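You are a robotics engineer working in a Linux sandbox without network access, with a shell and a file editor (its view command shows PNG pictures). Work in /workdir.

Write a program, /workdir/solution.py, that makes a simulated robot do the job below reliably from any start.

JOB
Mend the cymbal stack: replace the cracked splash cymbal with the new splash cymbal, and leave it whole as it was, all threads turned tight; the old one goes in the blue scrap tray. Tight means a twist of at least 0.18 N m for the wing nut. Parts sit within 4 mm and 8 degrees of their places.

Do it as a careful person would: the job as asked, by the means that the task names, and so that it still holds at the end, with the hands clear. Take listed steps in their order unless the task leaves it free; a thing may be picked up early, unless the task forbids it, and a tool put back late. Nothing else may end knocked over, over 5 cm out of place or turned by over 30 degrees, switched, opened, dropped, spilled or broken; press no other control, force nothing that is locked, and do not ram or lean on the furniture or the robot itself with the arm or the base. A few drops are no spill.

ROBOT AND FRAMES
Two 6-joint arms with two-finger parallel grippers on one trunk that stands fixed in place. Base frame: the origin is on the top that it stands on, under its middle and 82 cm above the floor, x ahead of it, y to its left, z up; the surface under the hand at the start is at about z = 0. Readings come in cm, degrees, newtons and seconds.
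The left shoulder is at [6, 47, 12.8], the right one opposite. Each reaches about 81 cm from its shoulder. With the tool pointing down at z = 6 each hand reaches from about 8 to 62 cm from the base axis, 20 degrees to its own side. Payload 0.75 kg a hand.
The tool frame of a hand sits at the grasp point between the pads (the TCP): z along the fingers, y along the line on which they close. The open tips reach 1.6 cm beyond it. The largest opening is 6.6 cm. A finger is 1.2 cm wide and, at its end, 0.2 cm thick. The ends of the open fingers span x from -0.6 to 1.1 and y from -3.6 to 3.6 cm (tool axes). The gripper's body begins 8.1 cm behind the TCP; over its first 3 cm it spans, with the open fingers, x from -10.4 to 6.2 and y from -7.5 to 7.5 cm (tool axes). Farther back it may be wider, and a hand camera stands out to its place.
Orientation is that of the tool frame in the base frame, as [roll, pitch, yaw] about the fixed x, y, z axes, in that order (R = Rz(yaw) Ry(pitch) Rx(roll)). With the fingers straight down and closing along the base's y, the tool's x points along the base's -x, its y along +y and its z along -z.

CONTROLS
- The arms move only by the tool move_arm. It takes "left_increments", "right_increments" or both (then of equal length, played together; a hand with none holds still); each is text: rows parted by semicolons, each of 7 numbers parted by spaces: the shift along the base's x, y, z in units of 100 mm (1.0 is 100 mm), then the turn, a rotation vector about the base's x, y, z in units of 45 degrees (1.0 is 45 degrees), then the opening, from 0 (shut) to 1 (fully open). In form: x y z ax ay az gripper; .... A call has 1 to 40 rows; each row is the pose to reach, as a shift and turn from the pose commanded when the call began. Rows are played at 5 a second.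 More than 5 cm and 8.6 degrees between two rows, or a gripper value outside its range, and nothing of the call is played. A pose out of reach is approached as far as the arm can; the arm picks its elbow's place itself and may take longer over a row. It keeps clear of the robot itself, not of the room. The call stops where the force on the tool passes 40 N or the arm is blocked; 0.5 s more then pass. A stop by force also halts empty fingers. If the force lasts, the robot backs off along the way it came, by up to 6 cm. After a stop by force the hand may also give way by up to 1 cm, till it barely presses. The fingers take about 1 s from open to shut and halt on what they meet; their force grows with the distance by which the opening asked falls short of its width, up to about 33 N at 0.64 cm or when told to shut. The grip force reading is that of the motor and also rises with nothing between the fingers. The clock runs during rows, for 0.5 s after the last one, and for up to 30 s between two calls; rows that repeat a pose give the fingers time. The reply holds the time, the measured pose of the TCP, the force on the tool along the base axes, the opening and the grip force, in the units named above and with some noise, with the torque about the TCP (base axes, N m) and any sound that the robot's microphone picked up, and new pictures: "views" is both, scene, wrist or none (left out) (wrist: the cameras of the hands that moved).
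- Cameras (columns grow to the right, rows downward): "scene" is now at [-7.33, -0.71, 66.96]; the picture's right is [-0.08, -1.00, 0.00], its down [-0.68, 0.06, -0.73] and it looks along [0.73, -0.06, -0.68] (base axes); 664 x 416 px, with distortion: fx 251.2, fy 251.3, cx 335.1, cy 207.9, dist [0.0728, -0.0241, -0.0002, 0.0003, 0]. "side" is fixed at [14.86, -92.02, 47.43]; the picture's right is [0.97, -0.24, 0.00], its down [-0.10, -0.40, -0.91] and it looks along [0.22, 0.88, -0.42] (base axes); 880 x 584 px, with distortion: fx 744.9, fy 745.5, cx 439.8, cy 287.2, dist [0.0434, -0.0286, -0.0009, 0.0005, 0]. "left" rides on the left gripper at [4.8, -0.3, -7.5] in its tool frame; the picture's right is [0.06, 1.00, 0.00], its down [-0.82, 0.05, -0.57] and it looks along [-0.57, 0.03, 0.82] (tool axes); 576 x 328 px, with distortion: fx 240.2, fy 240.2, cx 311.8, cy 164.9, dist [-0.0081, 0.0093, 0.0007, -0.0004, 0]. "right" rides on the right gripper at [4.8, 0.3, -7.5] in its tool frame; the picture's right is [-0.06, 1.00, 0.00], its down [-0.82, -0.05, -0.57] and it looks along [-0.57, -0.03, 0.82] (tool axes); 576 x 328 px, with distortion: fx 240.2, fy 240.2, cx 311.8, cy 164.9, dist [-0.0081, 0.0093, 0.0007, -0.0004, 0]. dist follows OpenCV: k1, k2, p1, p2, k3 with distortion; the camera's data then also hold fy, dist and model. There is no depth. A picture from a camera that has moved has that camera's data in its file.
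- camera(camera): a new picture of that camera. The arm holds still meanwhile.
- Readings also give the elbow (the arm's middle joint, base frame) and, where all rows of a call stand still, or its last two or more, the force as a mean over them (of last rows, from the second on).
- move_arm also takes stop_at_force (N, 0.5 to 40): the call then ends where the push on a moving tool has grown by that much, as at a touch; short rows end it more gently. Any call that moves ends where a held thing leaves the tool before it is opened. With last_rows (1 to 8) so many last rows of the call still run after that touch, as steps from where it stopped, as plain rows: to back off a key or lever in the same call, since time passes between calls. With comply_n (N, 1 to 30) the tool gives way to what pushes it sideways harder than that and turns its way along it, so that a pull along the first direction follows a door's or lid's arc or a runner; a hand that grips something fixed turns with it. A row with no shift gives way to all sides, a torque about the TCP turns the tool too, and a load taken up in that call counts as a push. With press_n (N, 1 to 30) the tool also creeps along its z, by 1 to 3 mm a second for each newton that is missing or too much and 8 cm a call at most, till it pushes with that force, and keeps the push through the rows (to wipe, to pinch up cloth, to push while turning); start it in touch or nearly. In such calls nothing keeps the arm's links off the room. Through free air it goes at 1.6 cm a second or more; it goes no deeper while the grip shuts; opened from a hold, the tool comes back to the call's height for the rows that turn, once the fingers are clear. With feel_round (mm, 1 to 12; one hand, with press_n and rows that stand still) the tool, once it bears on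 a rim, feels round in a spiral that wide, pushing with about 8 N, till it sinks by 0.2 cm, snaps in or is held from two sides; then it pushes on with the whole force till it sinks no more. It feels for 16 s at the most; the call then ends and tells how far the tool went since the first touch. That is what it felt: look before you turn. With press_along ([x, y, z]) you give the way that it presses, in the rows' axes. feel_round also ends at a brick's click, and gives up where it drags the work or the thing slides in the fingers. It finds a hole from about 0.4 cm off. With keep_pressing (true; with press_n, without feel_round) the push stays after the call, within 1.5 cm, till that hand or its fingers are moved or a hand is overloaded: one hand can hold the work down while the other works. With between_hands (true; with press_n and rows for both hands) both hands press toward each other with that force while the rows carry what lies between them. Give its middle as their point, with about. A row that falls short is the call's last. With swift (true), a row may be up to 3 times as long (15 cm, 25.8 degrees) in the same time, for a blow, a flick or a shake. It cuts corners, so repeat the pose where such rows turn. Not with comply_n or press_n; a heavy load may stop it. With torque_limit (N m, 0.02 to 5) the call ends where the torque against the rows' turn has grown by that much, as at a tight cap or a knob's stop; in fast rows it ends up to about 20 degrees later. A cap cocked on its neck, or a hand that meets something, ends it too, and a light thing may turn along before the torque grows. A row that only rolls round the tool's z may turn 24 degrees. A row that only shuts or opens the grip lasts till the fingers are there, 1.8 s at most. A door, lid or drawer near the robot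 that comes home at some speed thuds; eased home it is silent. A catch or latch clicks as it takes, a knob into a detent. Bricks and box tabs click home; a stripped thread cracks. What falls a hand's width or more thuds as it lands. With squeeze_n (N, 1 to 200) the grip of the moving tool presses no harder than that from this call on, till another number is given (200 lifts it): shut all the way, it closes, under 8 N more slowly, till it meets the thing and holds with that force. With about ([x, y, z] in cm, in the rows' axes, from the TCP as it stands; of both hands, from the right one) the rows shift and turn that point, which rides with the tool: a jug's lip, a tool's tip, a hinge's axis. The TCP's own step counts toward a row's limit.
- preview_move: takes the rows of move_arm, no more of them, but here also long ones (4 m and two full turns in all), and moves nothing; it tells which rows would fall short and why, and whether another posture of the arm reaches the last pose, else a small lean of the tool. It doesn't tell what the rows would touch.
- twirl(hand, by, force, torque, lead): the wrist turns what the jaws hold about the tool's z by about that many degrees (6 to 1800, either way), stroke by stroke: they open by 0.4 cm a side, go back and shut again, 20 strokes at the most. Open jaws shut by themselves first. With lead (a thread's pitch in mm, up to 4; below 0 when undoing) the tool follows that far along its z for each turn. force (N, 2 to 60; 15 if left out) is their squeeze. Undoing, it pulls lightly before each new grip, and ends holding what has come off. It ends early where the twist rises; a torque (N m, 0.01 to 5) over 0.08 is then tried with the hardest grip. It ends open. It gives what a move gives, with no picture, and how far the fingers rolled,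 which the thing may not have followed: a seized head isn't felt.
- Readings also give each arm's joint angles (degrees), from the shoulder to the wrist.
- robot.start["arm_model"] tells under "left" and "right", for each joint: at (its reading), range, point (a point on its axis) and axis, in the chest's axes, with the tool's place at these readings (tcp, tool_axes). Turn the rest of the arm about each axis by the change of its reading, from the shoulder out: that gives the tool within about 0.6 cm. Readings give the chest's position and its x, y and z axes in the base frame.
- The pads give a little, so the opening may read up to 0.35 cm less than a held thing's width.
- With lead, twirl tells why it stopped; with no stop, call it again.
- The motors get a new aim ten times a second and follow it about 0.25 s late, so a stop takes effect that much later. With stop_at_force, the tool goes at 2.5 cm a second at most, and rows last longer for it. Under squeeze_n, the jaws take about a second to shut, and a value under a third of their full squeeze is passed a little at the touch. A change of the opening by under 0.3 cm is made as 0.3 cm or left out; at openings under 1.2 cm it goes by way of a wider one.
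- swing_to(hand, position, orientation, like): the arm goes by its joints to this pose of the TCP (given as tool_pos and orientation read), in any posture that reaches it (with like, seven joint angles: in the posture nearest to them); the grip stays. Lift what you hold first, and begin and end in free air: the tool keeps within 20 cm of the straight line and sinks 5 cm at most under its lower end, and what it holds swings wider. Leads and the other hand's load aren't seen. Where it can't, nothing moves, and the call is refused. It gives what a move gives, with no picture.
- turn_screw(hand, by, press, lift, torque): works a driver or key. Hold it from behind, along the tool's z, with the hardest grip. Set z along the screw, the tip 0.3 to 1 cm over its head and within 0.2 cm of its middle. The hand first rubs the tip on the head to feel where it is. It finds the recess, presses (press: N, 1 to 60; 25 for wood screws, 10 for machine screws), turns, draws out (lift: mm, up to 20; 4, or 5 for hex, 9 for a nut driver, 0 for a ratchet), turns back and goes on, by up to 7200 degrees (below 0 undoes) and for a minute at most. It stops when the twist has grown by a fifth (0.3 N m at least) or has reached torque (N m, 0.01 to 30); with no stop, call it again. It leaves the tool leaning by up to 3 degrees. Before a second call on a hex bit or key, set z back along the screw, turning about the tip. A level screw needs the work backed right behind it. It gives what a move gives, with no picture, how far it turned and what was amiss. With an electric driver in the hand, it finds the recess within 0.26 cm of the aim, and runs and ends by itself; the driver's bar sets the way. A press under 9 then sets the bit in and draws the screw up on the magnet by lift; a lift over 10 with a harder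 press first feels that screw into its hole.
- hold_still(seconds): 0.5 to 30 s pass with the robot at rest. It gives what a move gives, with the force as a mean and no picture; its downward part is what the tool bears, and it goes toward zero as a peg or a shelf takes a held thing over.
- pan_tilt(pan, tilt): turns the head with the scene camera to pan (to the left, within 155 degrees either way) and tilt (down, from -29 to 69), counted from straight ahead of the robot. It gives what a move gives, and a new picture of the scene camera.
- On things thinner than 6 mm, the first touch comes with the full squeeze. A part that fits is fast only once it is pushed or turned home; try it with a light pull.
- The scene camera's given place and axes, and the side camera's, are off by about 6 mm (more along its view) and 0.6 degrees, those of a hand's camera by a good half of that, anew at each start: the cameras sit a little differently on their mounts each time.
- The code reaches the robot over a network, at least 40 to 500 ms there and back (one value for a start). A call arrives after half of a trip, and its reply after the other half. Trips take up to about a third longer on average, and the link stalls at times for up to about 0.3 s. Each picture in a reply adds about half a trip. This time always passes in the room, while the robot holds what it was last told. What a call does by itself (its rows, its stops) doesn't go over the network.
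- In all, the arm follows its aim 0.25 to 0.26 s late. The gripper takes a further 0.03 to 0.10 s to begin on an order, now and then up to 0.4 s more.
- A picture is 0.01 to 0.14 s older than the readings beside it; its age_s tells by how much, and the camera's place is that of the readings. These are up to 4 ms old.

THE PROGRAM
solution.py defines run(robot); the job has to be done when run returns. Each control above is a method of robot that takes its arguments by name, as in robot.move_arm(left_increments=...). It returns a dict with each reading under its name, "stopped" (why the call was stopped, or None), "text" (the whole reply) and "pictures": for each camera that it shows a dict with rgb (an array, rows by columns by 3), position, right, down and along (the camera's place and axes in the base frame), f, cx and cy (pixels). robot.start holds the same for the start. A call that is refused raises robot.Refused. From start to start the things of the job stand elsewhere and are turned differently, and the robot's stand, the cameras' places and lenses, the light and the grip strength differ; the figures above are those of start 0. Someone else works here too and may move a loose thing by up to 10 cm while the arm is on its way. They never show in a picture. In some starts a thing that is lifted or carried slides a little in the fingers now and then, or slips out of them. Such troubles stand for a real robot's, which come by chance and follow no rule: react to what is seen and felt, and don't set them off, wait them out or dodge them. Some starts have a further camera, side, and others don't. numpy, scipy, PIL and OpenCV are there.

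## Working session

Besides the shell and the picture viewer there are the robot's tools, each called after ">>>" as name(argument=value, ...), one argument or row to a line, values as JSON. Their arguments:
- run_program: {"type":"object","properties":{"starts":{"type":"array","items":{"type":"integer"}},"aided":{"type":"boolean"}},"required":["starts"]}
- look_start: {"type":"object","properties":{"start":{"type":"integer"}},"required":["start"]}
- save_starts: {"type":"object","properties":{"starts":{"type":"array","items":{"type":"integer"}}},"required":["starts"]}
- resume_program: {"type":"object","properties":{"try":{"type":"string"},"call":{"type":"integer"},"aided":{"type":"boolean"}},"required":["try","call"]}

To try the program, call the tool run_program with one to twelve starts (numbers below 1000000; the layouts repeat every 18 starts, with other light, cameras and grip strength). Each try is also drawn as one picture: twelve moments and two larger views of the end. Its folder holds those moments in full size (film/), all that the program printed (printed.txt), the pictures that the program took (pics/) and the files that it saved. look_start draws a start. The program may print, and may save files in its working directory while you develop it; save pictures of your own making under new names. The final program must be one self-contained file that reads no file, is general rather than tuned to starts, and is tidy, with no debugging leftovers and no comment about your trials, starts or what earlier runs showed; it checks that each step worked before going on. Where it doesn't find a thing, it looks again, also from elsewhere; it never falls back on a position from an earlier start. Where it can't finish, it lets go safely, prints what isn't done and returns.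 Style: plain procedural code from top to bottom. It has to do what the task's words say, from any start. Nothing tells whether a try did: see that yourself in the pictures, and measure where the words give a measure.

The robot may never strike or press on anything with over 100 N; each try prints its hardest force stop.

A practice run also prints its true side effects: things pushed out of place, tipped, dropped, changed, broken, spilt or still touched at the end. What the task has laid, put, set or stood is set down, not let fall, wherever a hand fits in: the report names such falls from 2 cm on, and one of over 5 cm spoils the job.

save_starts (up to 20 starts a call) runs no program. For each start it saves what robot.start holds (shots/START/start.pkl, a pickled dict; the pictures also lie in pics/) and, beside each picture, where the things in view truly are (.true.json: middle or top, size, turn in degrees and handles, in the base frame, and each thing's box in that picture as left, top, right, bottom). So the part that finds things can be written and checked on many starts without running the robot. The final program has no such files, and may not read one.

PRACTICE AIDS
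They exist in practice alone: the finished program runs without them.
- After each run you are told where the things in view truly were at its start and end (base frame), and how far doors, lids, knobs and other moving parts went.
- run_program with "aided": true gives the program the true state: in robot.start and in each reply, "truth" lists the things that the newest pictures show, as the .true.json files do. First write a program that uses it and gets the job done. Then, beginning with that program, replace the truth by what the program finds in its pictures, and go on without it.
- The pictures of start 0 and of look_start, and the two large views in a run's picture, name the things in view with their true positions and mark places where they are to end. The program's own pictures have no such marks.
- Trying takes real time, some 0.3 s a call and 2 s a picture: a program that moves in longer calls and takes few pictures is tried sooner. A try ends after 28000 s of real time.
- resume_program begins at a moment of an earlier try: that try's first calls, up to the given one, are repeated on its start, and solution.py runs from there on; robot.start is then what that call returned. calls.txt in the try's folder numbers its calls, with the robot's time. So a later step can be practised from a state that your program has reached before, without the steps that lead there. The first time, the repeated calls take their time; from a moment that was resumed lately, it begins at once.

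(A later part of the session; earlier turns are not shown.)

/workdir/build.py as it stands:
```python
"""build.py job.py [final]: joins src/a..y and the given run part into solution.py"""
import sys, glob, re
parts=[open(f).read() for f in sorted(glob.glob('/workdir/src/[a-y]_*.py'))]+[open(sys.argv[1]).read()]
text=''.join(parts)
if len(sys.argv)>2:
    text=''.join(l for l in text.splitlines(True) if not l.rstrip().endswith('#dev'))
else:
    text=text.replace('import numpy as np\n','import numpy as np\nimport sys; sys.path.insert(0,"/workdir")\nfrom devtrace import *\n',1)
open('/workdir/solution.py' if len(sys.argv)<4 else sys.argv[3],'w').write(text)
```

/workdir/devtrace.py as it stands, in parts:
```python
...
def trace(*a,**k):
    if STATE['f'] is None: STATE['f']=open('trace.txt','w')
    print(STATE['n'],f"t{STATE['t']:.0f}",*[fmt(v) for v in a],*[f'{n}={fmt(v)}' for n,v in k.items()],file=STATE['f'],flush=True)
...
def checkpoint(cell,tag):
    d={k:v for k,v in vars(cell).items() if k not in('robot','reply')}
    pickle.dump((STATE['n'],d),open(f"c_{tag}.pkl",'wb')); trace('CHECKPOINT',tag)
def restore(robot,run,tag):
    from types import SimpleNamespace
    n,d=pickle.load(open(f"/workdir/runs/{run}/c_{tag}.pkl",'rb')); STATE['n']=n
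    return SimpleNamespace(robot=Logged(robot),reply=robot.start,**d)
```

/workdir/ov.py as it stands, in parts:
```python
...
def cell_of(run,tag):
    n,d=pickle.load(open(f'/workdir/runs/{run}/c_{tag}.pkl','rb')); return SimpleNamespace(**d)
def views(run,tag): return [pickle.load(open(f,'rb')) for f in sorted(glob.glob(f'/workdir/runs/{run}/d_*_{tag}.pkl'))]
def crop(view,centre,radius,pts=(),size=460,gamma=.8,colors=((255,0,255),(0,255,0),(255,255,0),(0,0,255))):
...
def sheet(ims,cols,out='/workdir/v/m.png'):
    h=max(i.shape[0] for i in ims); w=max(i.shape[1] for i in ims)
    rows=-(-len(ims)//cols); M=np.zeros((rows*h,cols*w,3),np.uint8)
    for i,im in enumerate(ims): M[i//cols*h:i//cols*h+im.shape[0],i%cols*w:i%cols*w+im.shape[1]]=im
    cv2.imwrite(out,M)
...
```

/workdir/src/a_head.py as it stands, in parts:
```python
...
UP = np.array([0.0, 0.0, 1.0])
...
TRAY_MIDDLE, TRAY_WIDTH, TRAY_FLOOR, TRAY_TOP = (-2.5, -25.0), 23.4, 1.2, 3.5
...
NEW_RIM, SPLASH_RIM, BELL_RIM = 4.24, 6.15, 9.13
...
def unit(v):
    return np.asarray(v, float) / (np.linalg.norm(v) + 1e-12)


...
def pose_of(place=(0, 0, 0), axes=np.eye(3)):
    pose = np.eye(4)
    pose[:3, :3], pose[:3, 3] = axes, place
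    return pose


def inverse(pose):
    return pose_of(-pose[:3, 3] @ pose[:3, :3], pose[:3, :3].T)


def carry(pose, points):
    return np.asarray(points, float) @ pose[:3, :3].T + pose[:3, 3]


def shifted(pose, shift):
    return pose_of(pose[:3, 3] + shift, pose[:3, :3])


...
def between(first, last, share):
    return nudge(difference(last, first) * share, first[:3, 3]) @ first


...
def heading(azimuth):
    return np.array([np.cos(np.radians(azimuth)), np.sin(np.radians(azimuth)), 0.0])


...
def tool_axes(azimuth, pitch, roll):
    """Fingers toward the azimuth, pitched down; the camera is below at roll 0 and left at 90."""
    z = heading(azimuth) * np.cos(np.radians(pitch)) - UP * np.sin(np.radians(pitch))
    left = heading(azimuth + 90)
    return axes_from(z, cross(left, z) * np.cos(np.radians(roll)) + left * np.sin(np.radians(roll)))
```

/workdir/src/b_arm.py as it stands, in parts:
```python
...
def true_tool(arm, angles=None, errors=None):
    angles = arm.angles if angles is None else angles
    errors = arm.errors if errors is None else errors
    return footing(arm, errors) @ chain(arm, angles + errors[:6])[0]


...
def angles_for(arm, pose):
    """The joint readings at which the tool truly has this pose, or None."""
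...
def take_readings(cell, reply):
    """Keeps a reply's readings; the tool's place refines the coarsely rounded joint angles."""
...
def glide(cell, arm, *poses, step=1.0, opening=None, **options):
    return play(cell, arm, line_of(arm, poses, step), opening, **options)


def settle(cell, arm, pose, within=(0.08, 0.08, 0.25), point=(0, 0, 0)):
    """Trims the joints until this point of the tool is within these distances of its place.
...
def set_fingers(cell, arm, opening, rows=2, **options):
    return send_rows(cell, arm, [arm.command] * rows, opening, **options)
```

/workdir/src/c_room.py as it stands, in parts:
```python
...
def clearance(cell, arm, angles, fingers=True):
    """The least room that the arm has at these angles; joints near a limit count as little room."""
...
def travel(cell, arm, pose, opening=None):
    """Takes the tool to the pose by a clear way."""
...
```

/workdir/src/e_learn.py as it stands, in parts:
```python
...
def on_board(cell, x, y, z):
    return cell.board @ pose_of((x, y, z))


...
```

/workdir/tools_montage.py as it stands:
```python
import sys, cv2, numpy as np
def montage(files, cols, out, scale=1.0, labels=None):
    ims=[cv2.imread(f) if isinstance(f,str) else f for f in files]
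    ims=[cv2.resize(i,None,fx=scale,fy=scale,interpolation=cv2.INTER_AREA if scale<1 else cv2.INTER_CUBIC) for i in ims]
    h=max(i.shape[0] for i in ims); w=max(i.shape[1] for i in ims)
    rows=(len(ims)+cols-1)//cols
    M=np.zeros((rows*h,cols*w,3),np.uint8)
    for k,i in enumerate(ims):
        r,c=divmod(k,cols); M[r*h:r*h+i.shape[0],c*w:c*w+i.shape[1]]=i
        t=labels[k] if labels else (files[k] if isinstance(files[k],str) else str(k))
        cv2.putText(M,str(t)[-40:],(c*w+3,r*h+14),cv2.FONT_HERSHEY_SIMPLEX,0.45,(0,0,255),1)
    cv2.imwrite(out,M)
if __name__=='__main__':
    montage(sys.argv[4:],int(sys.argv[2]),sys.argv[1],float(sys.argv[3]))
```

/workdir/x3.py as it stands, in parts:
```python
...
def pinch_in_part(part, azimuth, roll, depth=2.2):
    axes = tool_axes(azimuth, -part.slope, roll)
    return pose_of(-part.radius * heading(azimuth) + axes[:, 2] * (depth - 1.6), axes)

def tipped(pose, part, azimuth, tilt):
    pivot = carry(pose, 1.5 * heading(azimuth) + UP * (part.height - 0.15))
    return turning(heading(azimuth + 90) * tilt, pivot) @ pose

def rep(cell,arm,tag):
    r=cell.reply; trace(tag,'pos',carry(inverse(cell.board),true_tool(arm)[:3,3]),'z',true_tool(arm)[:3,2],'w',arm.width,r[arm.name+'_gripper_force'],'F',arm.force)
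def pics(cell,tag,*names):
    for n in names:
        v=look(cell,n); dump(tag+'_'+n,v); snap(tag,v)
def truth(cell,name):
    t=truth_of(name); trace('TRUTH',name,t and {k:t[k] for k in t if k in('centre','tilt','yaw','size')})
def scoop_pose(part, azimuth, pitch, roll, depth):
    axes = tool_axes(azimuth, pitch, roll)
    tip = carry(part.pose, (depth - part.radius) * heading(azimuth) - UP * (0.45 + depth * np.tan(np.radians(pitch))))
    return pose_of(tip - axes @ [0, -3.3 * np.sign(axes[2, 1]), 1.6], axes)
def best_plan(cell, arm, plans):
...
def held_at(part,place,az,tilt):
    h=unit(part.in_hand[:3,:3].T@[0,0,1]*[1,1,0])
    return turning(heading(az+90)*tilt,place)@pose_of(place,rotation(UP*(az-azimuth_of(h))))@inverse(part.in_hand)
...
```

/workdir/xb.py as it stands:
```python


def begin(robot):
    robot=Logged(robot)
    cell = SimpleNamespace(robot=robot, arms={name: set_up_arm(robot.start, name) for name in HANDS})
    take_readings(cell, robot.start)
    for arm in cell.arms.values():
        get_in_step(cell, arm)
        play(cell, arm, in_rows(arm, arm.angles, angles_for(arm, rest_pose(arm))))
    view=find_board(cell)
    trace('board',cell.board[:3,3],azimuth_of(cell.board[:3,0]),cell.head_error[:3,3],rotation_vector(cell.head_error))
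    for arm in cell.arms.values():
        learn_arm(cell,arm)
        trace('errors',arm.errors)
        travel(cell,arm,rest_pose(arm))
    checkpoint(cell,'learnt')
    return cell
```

```bash
cd /workdir && cut -c1-200 runs/020_start4/trace.txt; cat > /tmp/t.py <<'EOF'
import sys; sys.path.insert(0,'/workdir')
from ov import *
c=cell_of('011_start4','learnt'); B=c.board; arm=c.arms['right']
R='020_start4'
ims=[crop(v,true_tool(arm,v.angles)[:3,3],4,[],gamma=.6,size=380) for t in('feltgrip_right','feltup_right') for v in views(R,t)]
ims+=[crop(v,carry(B,(-13.5,1,2)),4,[],gamma=.6,size=380) for v in views(R,'feltparked_right')]
sheet(ims,4)
EOF
python3 /tmp/t.py
```

```text
266 t602 plan 3 (65, 60, 0)
269 t610 CHECKPOINT atfelt
270 t612 near pos [-0.24 -0.37 10.59] z [ 0.21  0.46 -0.86] w 3.96 0.00 F [-1.5 -3.4  0.4]
271 t614 shut pos [-0.24 -0.39 10.56] z [ 0.21  0.46 -0.86] w 3.06 2.00 F [-2.2 -3.4  1.4]
272 t615 shut pos [-0.24 -0.39 10.56] z [ 0.21  0.46 -0.86] w 3.04 1.80 F [-2.  -3.7  2.1]
274 t617 up pos [-0.19 -0.45 11.35] z [ 0.21  0.45 -0.87] w 3.03 2.00 F [ 1.2  1.4 -5.4]
275 t617 TRUTH thick felt {'centre': [28.4, 0.0, 10.4], 'size': [3.4, 3.4, 2.4], 'yaw': -89.0, 'tilt': 0}
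276 t619 up pos [-0.23 -0.39 12.38] z [ 0.21  0.45 -0.87] w 3.04 1.90 F [ 1.   1.8 -5. ]
277 t619 TRUTH thick felt {'centre': [28.3, 0.1, 11.4], 'size': [3.4, 3.4, 2.4], 'yaw': -89.0, 'tilt': 0}
278 t621 up pos [-0.18 -0.35 13.4 ] z [ 0.21  0.45 -0.87] w 3.04 1.70 F [ 1.7  2.3 -5.5]
279 t621 TRUTH thick felt {'centre': [28.4, 0.2, 12.4], 'size': [3.4, 3.4, 2.4], 'yaw': -89.0, 'tilt': 0}
280 t623 up pos [-0.2  -0.43 14.42] z [ 0.21  0.45 -0.87] w 3.04 1.70 F [ 1.4  1.7 -4.7]
281 t623 TRUTH thick felt {'centre': [28.4, 0.1, 13.5], 'size': [3.4, 3.4, 2.4], 'yaw': -89.0, 'tilt': 0}
282 t625 up pos [-0.15 -0.45 15.87] z [ 0.21  0.45 -0.87] w 3.04 2.30 F [ 1.5  2.  -4.7]
283 t625 TRUTH thick felt {'centre': [28.4, 0.0, 14.9], 'size': [3.4, 3.4, 2.4], 'yaw': -89.0, 'tilt': 0}
283 t625 plan 2.35 (80,)
286 t634 down pos [-13.57   0.49   2.95] z [ 0.09  0.49 -0.87] w 3.04 2.40 F [-0.4 -1.5  3.4]
289 t637 TRUTH thick felt {'centre': [14.9, 1.0, 2.0], 'size': [3.4, 3.4, 2.4], 'yaw': -74.0, 'tilt': 0}
289 t637 CHECKPOINT feltoff
```

View /workdir/v/m.png

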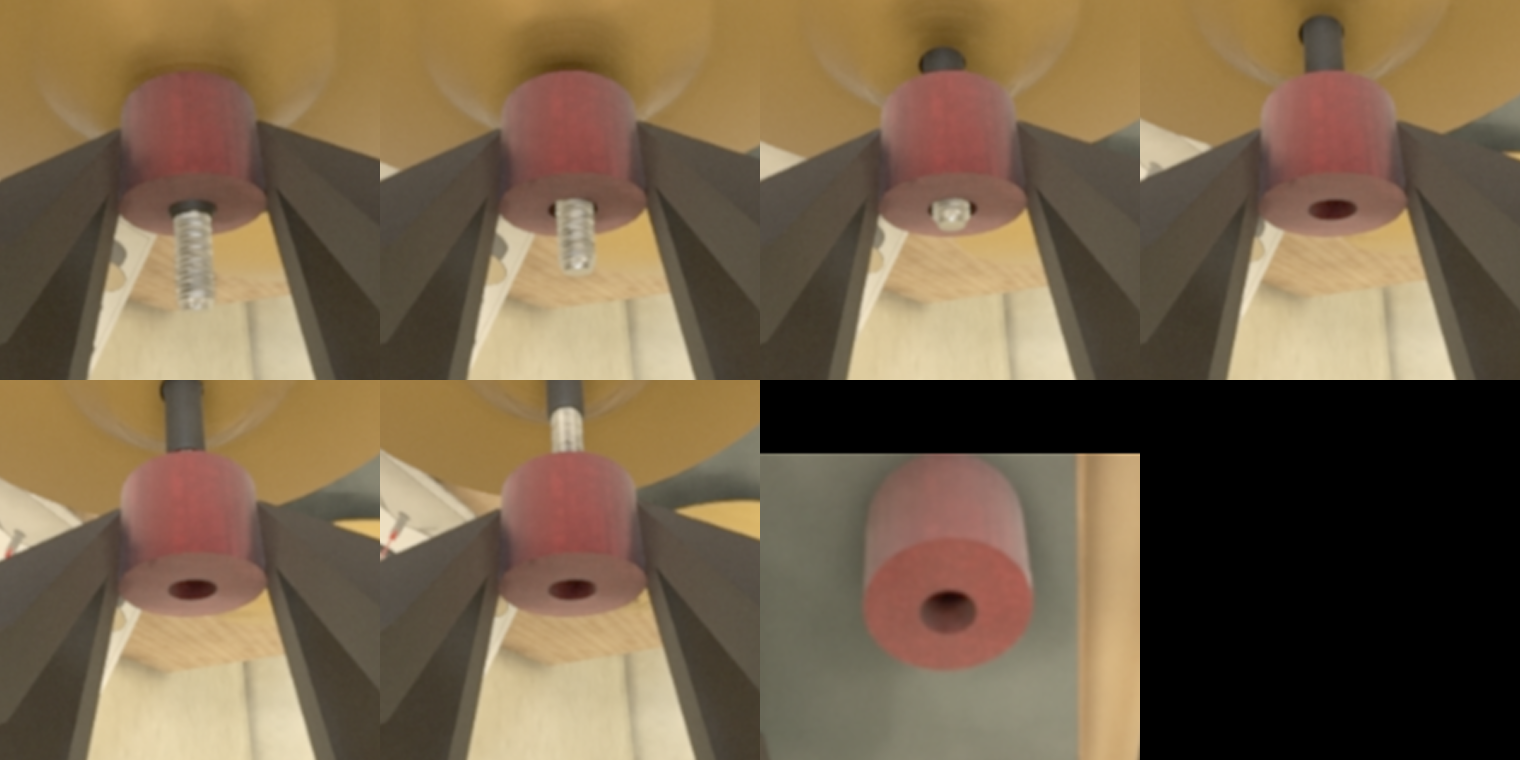

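```bash
cd /workdir
cat >> xs.py <<'EOF'
def tip_pose(tip, azimuth, pitch, roll):
    axes = tool_axes(azimuth, pitch, roll)
    return pose_of(tip - axes @ [0, -3.3 * np.sign(axes[2, 1]), 1.6], axes)
def pick_cymbal(cell,arm,part,azs,tilts=(20,)):
    def plan(az,roll,tilt,p):
        g=tipped(part.pose,part,az,tilt)@pinch_in_part(part,az,roll); s=scoop_pose(part,az,p,roll,2.0); pre=shifted(s,-3*heading(az))
        return (az,roll,tilt,p),[shifted(pre,UP*4),pre,s,g,shifted(g,UP*7)]
    key,P=best_plan(cell,arm,[plan(az,r,t,p) for t in tilts for p in(18,26) for az in azs for r in(90,-90)])
    for p in P: trace(p[:3,3],angles_for(arm,p),clearance(cell,arm,angles_for(arm,p),False))
    travel(cell,arm,P[0],1); glide(cell,arm,P[1]); settle(cell,arm,P[1],(.2,.2,.15)); glide(cell,arm,P[2],step=.5)
    glide(cell,arm,P[3],opening=.4,step=.4); set_fingers(cell,arm,0,squeeze_n=200); rep(cell,arm,'shut')
    glide(cell,arm,P[4],step=.3); rep(cell,arm,'up')
    part.in_hand=inverse(pinch_in_part(part,*key[:2])); part.pose=None; arm.held=part; part.roll=key[1]
def put_cymbal(cell,arm,part,rim,azs,name):
    seat=on_board(cell,0,0,rim); hole=UP*(part.height-.1)
    def plan(az,tilt):
        def at(z):
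            p=held_at(part,on_board(cell,0,0,z)[:3,3],az,tilt); return shifted(p,on_board(cell,0,0,z)[:3,3]-carry(p@part.in_hand,hole))
        part.pose=seat; s=scoop_pose(part,az,14,part.roll,2.0); part.pose=None
        return (az,tilt),[at(16),at(13.6),at(rim+part.height+.3),s,shifted(s,-3*heading(az)),shifted(s,-3*heading(az)+UP*4)]
    key,P=best_plan(cell,arm,[plan(az,t) for t in (20,) for az in azs])
    travel(cell,arm,P[0]); glide(cell,arm,P[1]); settle(cell,arm,P[1],point=carry(part.in_hand,hole)); pics(cell,'over',arm.name,'scene'); truth(cell,name)
    checkpoint(cell,'over'+name[:3])
    for k in range(1,5):
        glide(cell,arm,between(P[1],P[2],k/4),step=.25); trace('hole',carry(inverse(cell.board)@true_tool(arm)@part.in_hand,hole),arm.force); pics(cell,'down',arm.name); truth(cell,name)
    set_fingers(cell,arm,.5); arm.held=None; part.pose=seat; glide(cell,arm,P[3],opening=1,step=.3); pics(cell,'let',arm.name); truth(cell,name)
    glide(cell,arm,P[4],P[5],step=.6); pics(cell,'away',arm.name); truth(cell,name)
EOF
cat xs.py > x3.py; cat >> x3.py <<'EOF'
def run(robot):
    cell=restore(robot,'020_start4','feltoff'); take_readings(cell,robot.start)
    right=cell.arms['right']; left=cell.arms['left']
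    bell=cell.parts['bell cymbal']; cracked=cell.parts['cracked splash']; new=cell.parts['new splash']
    arm=right
    pick_cymbal(cell,arm,cracked,(90,80,100))
    def plan(az,roll):
        h=heading(az); far=carry(cell.tray,(0,0,TRAY_FLOOR))+h*10.5
        down=held_at(cracked,far,az,21); down=shifted(down,far-carry(down@cracked.in_hand,unit(cracked.in_hand[:3,:3].T@[0,0,1]*[1,1,0])*10))
        tips=[tip_pose(far-h*d+UP*(z-TRAY_FLOOR),az,p,roll) for d,z,p in((17.3,5.3,24),(18.2,3.2,45),(19,2.9,52),(20.6,3.1,52),(21,8,52))]
        return (az,),[shifted(down,UP*6),shifted(down,UP*.7),down]+tips
    key,P=best_plan(cell,arm,[plan(az,cracked.roll) for az in(90,80,100,110,120)])
    for p in P: trace(p[:3,3],angles_for(arm,p),clearance(cell,arm,angles_for(arm,p),False))
    travel(cell,arm,P[0]); glide(cell,arm,P[1]); settle(cell,arm,P[1],(.2,.2,.2)); glide(cell,arm,P[2],step=.2); pics(cell,'tray','right'); truth(cell,'cracked splash cymbal')
    set_fingers(cell,arm,.4); arm.held=None
    for p in P[3:]:
        glide(cell,arm,p,opening=1,step=.5); rep(cell,arm,'tray'); pics(cell,'tray','right'); truth(cell,'cracked splash cymbal')
    checkpoint(cell,'trayed')
    place=np.array([30,0,22.])
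    pl=held_at(bell,place,-80,0); B=pl@bell.in_hand; B=pose_of(place)
    pr=B@pinch_in_part(bell,80,90)
    travel(cell,left,pl); settle(cell,left,pl,(.2,.2,.15))
    travel(cell,right,pr@pose_of((0,0,-6))); glide(cell,right,pr); settle(cell,right,pr,(.2,.2,.15)); pics(cell,'hand','right','scene'); truth(cell,'bell cymbal')
    set_fingers(cell,right,0,squeeze_n=200); rep(cell,right,'shut'); set_fingers(cell,left,1); left.held=None; right.held=bell; bell.in_hand=inverse(pinch_in_part(bell,80,90)); bell.roll=90
    glide(cell,left,pl@pose_of((0,0,-6))); pics(cell,'hand','scene'); truth(cell,'bell cymbal')
    travel(cell,right,held_at(bell,on_board(cell,4,-25,24)[:3,3],50,35))
    checkpoint(cell,'handed')
    pick_cymbal(cell,left,new,(-90,-100,-110,-120,-80),(21,))
    pics(cell,'newup','scene'); truth(cell,'new splash cymbal')
    checkpoint(cell,'newup')
    put_cymbal(cell,left,new,SPLASH_RIM,(-90,-80,-100),'new splash cymbal')
    checkpoint(cell,'newon')
EOF
python3 build.py x3.py
```

```text
(no output)
```

>>> resume_program(
  try="runs/020_start4",
  call=289,
  aided=true,
)

```text
start 4: the program ran to its end; ended at 757 s after 61 calls; force stops 0; side effects: cy bell is still touched; picture: runs/021_start4/film.png
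truly, at the start (base frame, cm): new splash cymbal middle [29.3, 26.0, 5.4], turned -90.0 degrees; bell cymbal middle [28.3, 0.0, 10.0], turned -90.0 degrees; wing nut middle [28.3, 0.0, 12.4], turned -90.0 degrees; cracked splash cymbal middle [28.3, 0.0, 7.2], turned -90.0 degrees; scrap top [25.8, -25.0, 1.2], turned -90.0 degrees; cymbal stand middle [28.3, 0.0, 6.9], turned -90.0 degrees; cymbal leaflet middle [52.8, 3.2, 13.3], turned -92.0 degrees; cymbal board middle [25.8, -0.5, 3.8], turned -90.0 degrees; blue scrap tray middle [25.8, -25.0, 2.2], turned -90.0 degrees
truly, at the end (base frame, cm): new splash cymbal middle [28.3, 0.2, 7.3], turned -50.0 degrees; thick felt middle [14.9, 1.0, 2.0], turned -74.0 degrees; bell cymbal middle [32.4, -24.8, 24.7], turned -124.0 degrees; wing nut middle [14.9, -7.1, 2.2], turned 1.0 degrees; cracked splash cymbal middle [25.2, -23.5, 2.4], turned -69.0 degrees; scrap top [25.8, -24.8, 1.2], turned -90.0 degrees; cymbal stand middle [28.3, 0.0, 6.9], turned -90.0 degrees; cymbal board middle [25.8, -0.5, 3.8], turned -90.0 degrees; blue scrap tray middle [25.8, -24.8, 2.2], turned -90.0 degrees; cymbal leaflet middle [52.8, 3.2, 13.3], turned -92.0 degrees
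```

```bash
cd /workdir && cut -c1-170 runs/021_start4/trace.txt
```

```text
289 t637 plan 3 (90, 90, 20, 18)
289 t637 [ 28.97 -11.28  12.68] [ 33.95   4.95 135.6  110.95  54.63 -52.01] 6.53
289 t637 [ 28.97 -11.28   8.68] [ 34.03  12.37 136.85 116.6   57.48 -61.93] 3.19
289 t637 [28.97 -8.28  8.68] [ 38.74  14.49 132.9  120.16  54.47 -61.13] 3.19
289 t637 [28.97 -9.19 10.1 ] [ 36.28  15.86 135.11 123.89  64.37 -66.35] 3.29
289 t637 [28.97 -9.19 17.1 ] [ 36.15   3.38 132.86 116.34  58.   -51.13] 7.59
294 t649 shut pos [ 0.01 -9.6   9.94] z [-0.    0.98 -0.18] w 0.18 29.70 F [ 0.5 -0.5  0.8]
295 t655 up pos [-0.07 -9.51 16.58] z [-0.    0.98 -0.19] w 0.18 30.00 F [ 1.3  0.5 -9.8]
295 t655 plan 1.60 (110,)
295 t655 [ 29.1  -31.91  14.25] [ -8.91   9.29 131.91  66.09  98.52 -57.76] 4.90
295 t655 [ 29.1  -31.91   8.95] [ -8.84  18.87 132.95  65.22  93.38 -67.1 ] 2.30
295 t655 [ 29.1  -31.91   8.25] [ -8.84  20.22 132.94  65.17  92.72 -68.27] 1.60
295 t655 [ 28.87 -31.28   8.97] [ -5.34   9.78 134.14  61.69  84.44 -59.14] 3.35
295 t655 [ 28.73 -30.89   6.66] [  3.31   1.2  135.61  52.34  67.95 -46.3 ] 3.54
295 t655 [ 28.86 -31.25   6.19] [  6.23  -1.19 135.56  47.18  63.58 -40.4 ] 4.30
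295 t655 [ 29.41 -32.75   6.39] [  2.97  -0.85 134.64  45.57  65.58 -41.89] 5.30
295 t655 [ 29.55 -33.13  11.29] [  2.1   -7.23 130.21  42.65  74.35 -35.09] 9.39
299 t664 TRUTH cracked splash cymbal {'centre': [25.1, -23.4, 5.8], 'size': [20.0, 20.0, 2.3], 'yaw': -69.0, 'tilt': 21}
301 t668 tray pos [ -0.32 -31.48   8.87] z [-0.31  0.86 -0.41] w 6.60 0.10 F [ 6.5 -0.9 -5.6]
302 t668 TRUTH cracked splash cymbal {'centre': [25.2, -23.8, 4.7], 'size': [20.0, 20.0, 2.3], 'yaw': -69.0, 'tilt': 14}
303 t671 tray pos [ -0.41 -31.07   6.6 ] z [-0.25  0.66 -0.7 ] w 6.60 0.00 F [ 7.3 -0.4 -5.7]
304 t671 TRUTH cracked splash cymbal {'centre': [25.4, -24.2, 4.0], 'size': [20.0, 20.0, 2.3], 'yaw': -69.0, 'tilt': 10}
305 t672 tray pos [ -0.27 -31.5    6.11] z [-0.22  0.58 -0.79] w 6.60 0.10 F [ 3.  -0.8 -4.5]
306 t672 TRUTH cracked splash cymbal {'centre': [25.6, -24.8, 3.9], 'size': [20.0, 20.0, 2.3], 'yaw': -69.0, 'tilt': 9}
307 t674 tray pos [  0.4  -32.95   6.32] z [-0.21  0.58 -0.79] w 6.60 0.10 F [-5.7  1.5 -1.1]
308 t674 TRUTH cracked splash cymbal {'centre': [26.2, -26.3, 4.0], 'size': [20.0, 20.0, 2.3], 'yaw': -69.0, 'tilt': 10}
309 t677 tray pos [  0.51 -33.49  11.16] z [-0.21  0.58 -0.79] w 6.60 0.10 F [ 0.9  0.4 -8.5]
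310 t677 TRUTH cracked splash cymbal {'centre': [26.2, -26.2, 5.9], 'size': [20.0, 20.0, 2.3], 'yaw': -69.0, 'tilt': 22}
310 t677 CHECKPOINT trayed
319 t700 TRUTH bell cymbal {'centre': [29.4, -0.4, 23.0], 'size': [14.0, 14.0, 1.9], 'yaw': -95.0, 'tilt': 1}
320 t702 shut pos [ 0.12 -6.49 22.03] z [0.17 0.96 0.21] w 0.16 30.40 F [-4.  -4.7  1.5]
323 t706 TRUTH bell cymbal {'centre': [29.4, -0.3, 22.9], 'size': [14.0, 14.0, 1.9], 'yaw': -95.0, 'tilt': 2}
324 t711 CHECKPOINT handed
324 t711 plan 1.73 (-120, 90, 21, 26)
324 t711 [35.37 35.76 10.48] [ -5.93  19.58 111.65  46.85  96.76 129.59] 4.89
324 t711 [35.37 35.76  6.48] [ -5.94  24.94 112.8   46.51  92.3  124.84] 2.40
324 t711 [33.87 33.16  6.48] [ -2.14  22.8  116.85  49.38  89.16 125.1 ] 2.40
324 t711 [34.56 34.36  8.38] [ -6.05  29.4  113.02  54.02 102.1  122.07] 1.73
324 t711 [34.56 34.36 15.38] [ -6.03  19.62 111.7   56.43 108.42 131.5 ] 4.29
329 t723 shut pos [ 5.82 34.2   8.34] z [-0.49 -0.85 -0.19] w 0.16 29.60 F [-6.2 -1.5  1.3]
330 t729 up pos [ 5.73 34.16 15.12] z [-0.49 -0.85 -0.2 ] w 0.16 30.30 F [ 1.7  0.2 -7.8]
331 t729 TRUTH new splash cymbal {'centre': [29.4, 26.3, 12.6], 'size': [20.0, 20.0, 2.3], 'yaw': -88.0, 'tilt': 22}
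331 t729 CHECKPOINT newup
331 t729 plan 1.72 (-80, 20)
337 t742 TRUTH new splash cymbal {'centre': [28.2, 0.2, 12.7], 'size': [20.0, 20.0, 2.3], 'yaw': -48.0, 'tilt': 20}
337 t742 CHECKPOINT overnew
338 t744 hole [-0.03  0.17 11.77] [ 1.1 -0.3  2.3]
339 t744 TRUTH new splash cymbal {'centre': [28.1, 0.5, 10.8], 'size': [20.0, 20.0, 2.3], 'yaw': -48.0, 'tilt': 21}
340 t746 hole [ 0.1   0.2  10.75] [ 0.9 -3.1  1.6]
341 t746 TRUTH new splash cymbal {'centre': [28.2, 0.4, 9.8], 'size': [20.0, 20.0, 2.3], 'yaw': -48.0, 'tilt': 21}
342 t748 hole [0.07 0.19 9.47] [ 2.4 -1.5  3.3]
343 t748 TRUTH new splash cymbal {'centre': [28.2, 0.4, 8.6], 'size': [20.0, 20.0, 2.3], 'yaw': -48.0, 'tilt': 21}
344 t750 hole [0.06 0.15 8.59] [0.6 0.5 4.9]
345 t750 TRUTH new splash cymbal {'centre': [28.2, 0.3, 7.9], 'size': [20.0, 20.0, 2.3], 'yaw': -49.0, 'tilt': 19}
348 t753 TRUTH new splash cymbal {'centre': [28.3, 0.2, 7.3], 'size': [20.0, 20.0, 2.3], 'yaw': -50.0, 'tilt': 0}
350 t757 TRUTH new splash cymbal {'centre': [28.3, 0.2, 7.3], 'size': [20.0, 20.0, 2.3], 'yaw': -50.0, 'tilt': 0}
350 t757 CHECKPOINT newon
```

View /workdir/runs/021_start4/film.png

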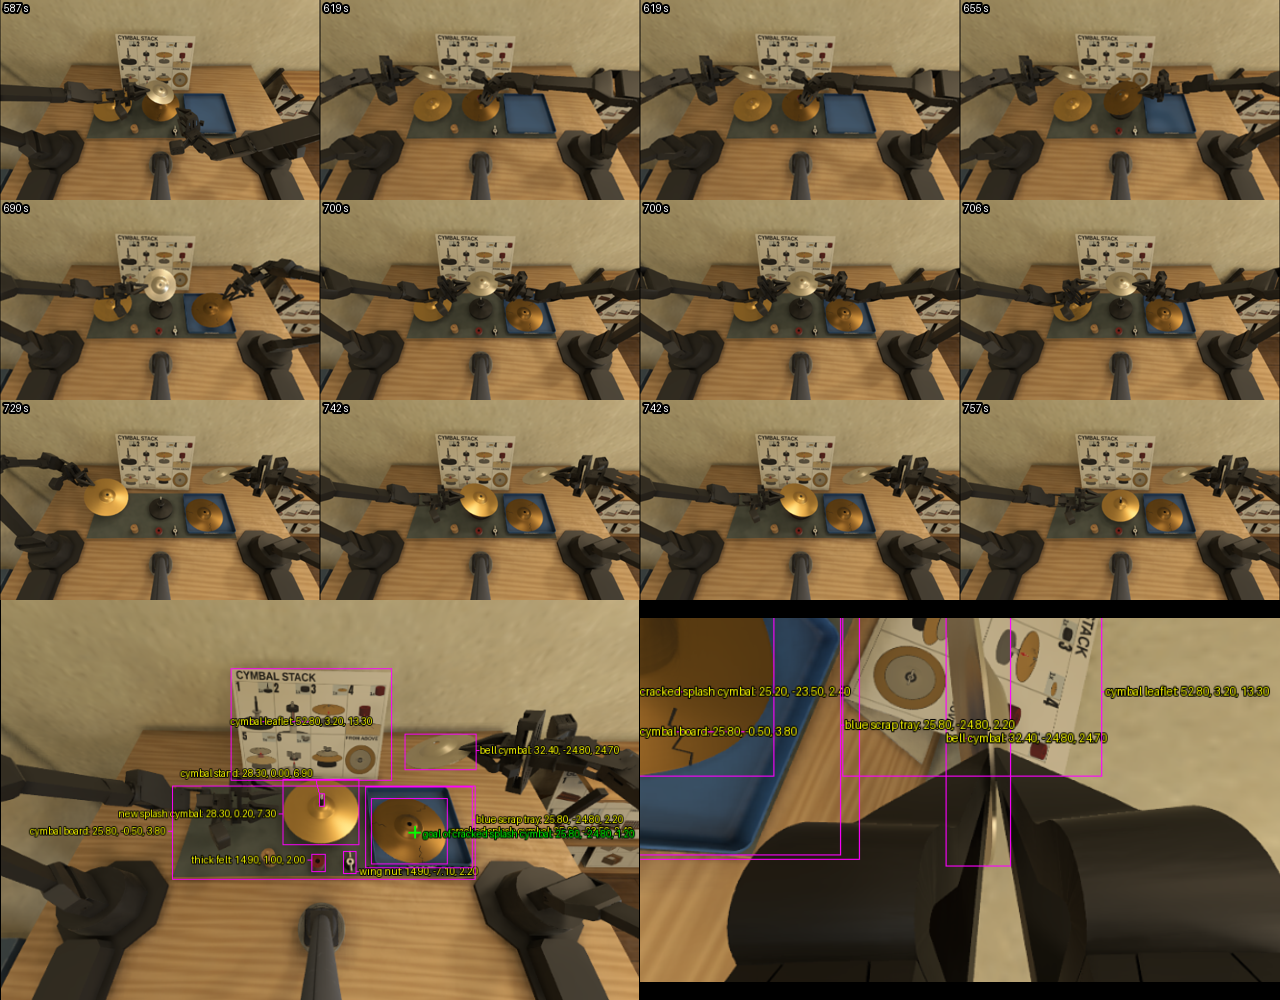

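```bash
cd /workdir; ls; wc -l src/*.py xb.py xs.py x3.py devtrace.py ov.py build.py
```

```text
__pycache__
build.py
dev.py
devtrace.py
kin.py
old
ov.py
pics
plot.py
runs
shots
solution.py
src
start0
tools_montage.py
v
vis.py
x1.py
x2.py
x3.py
x4.py
xb.py
xs.py
  120 src/a_head.py
  210 src/b_arm.py
  139 src/c_room.py
  228 src/d_see.py
  148 src/e_learn.py
   17 xb.py
   66 xs.py
   98 x3.py
   47 devtrace.py
   38 ov.py
    9 build.py
 1120 total
```

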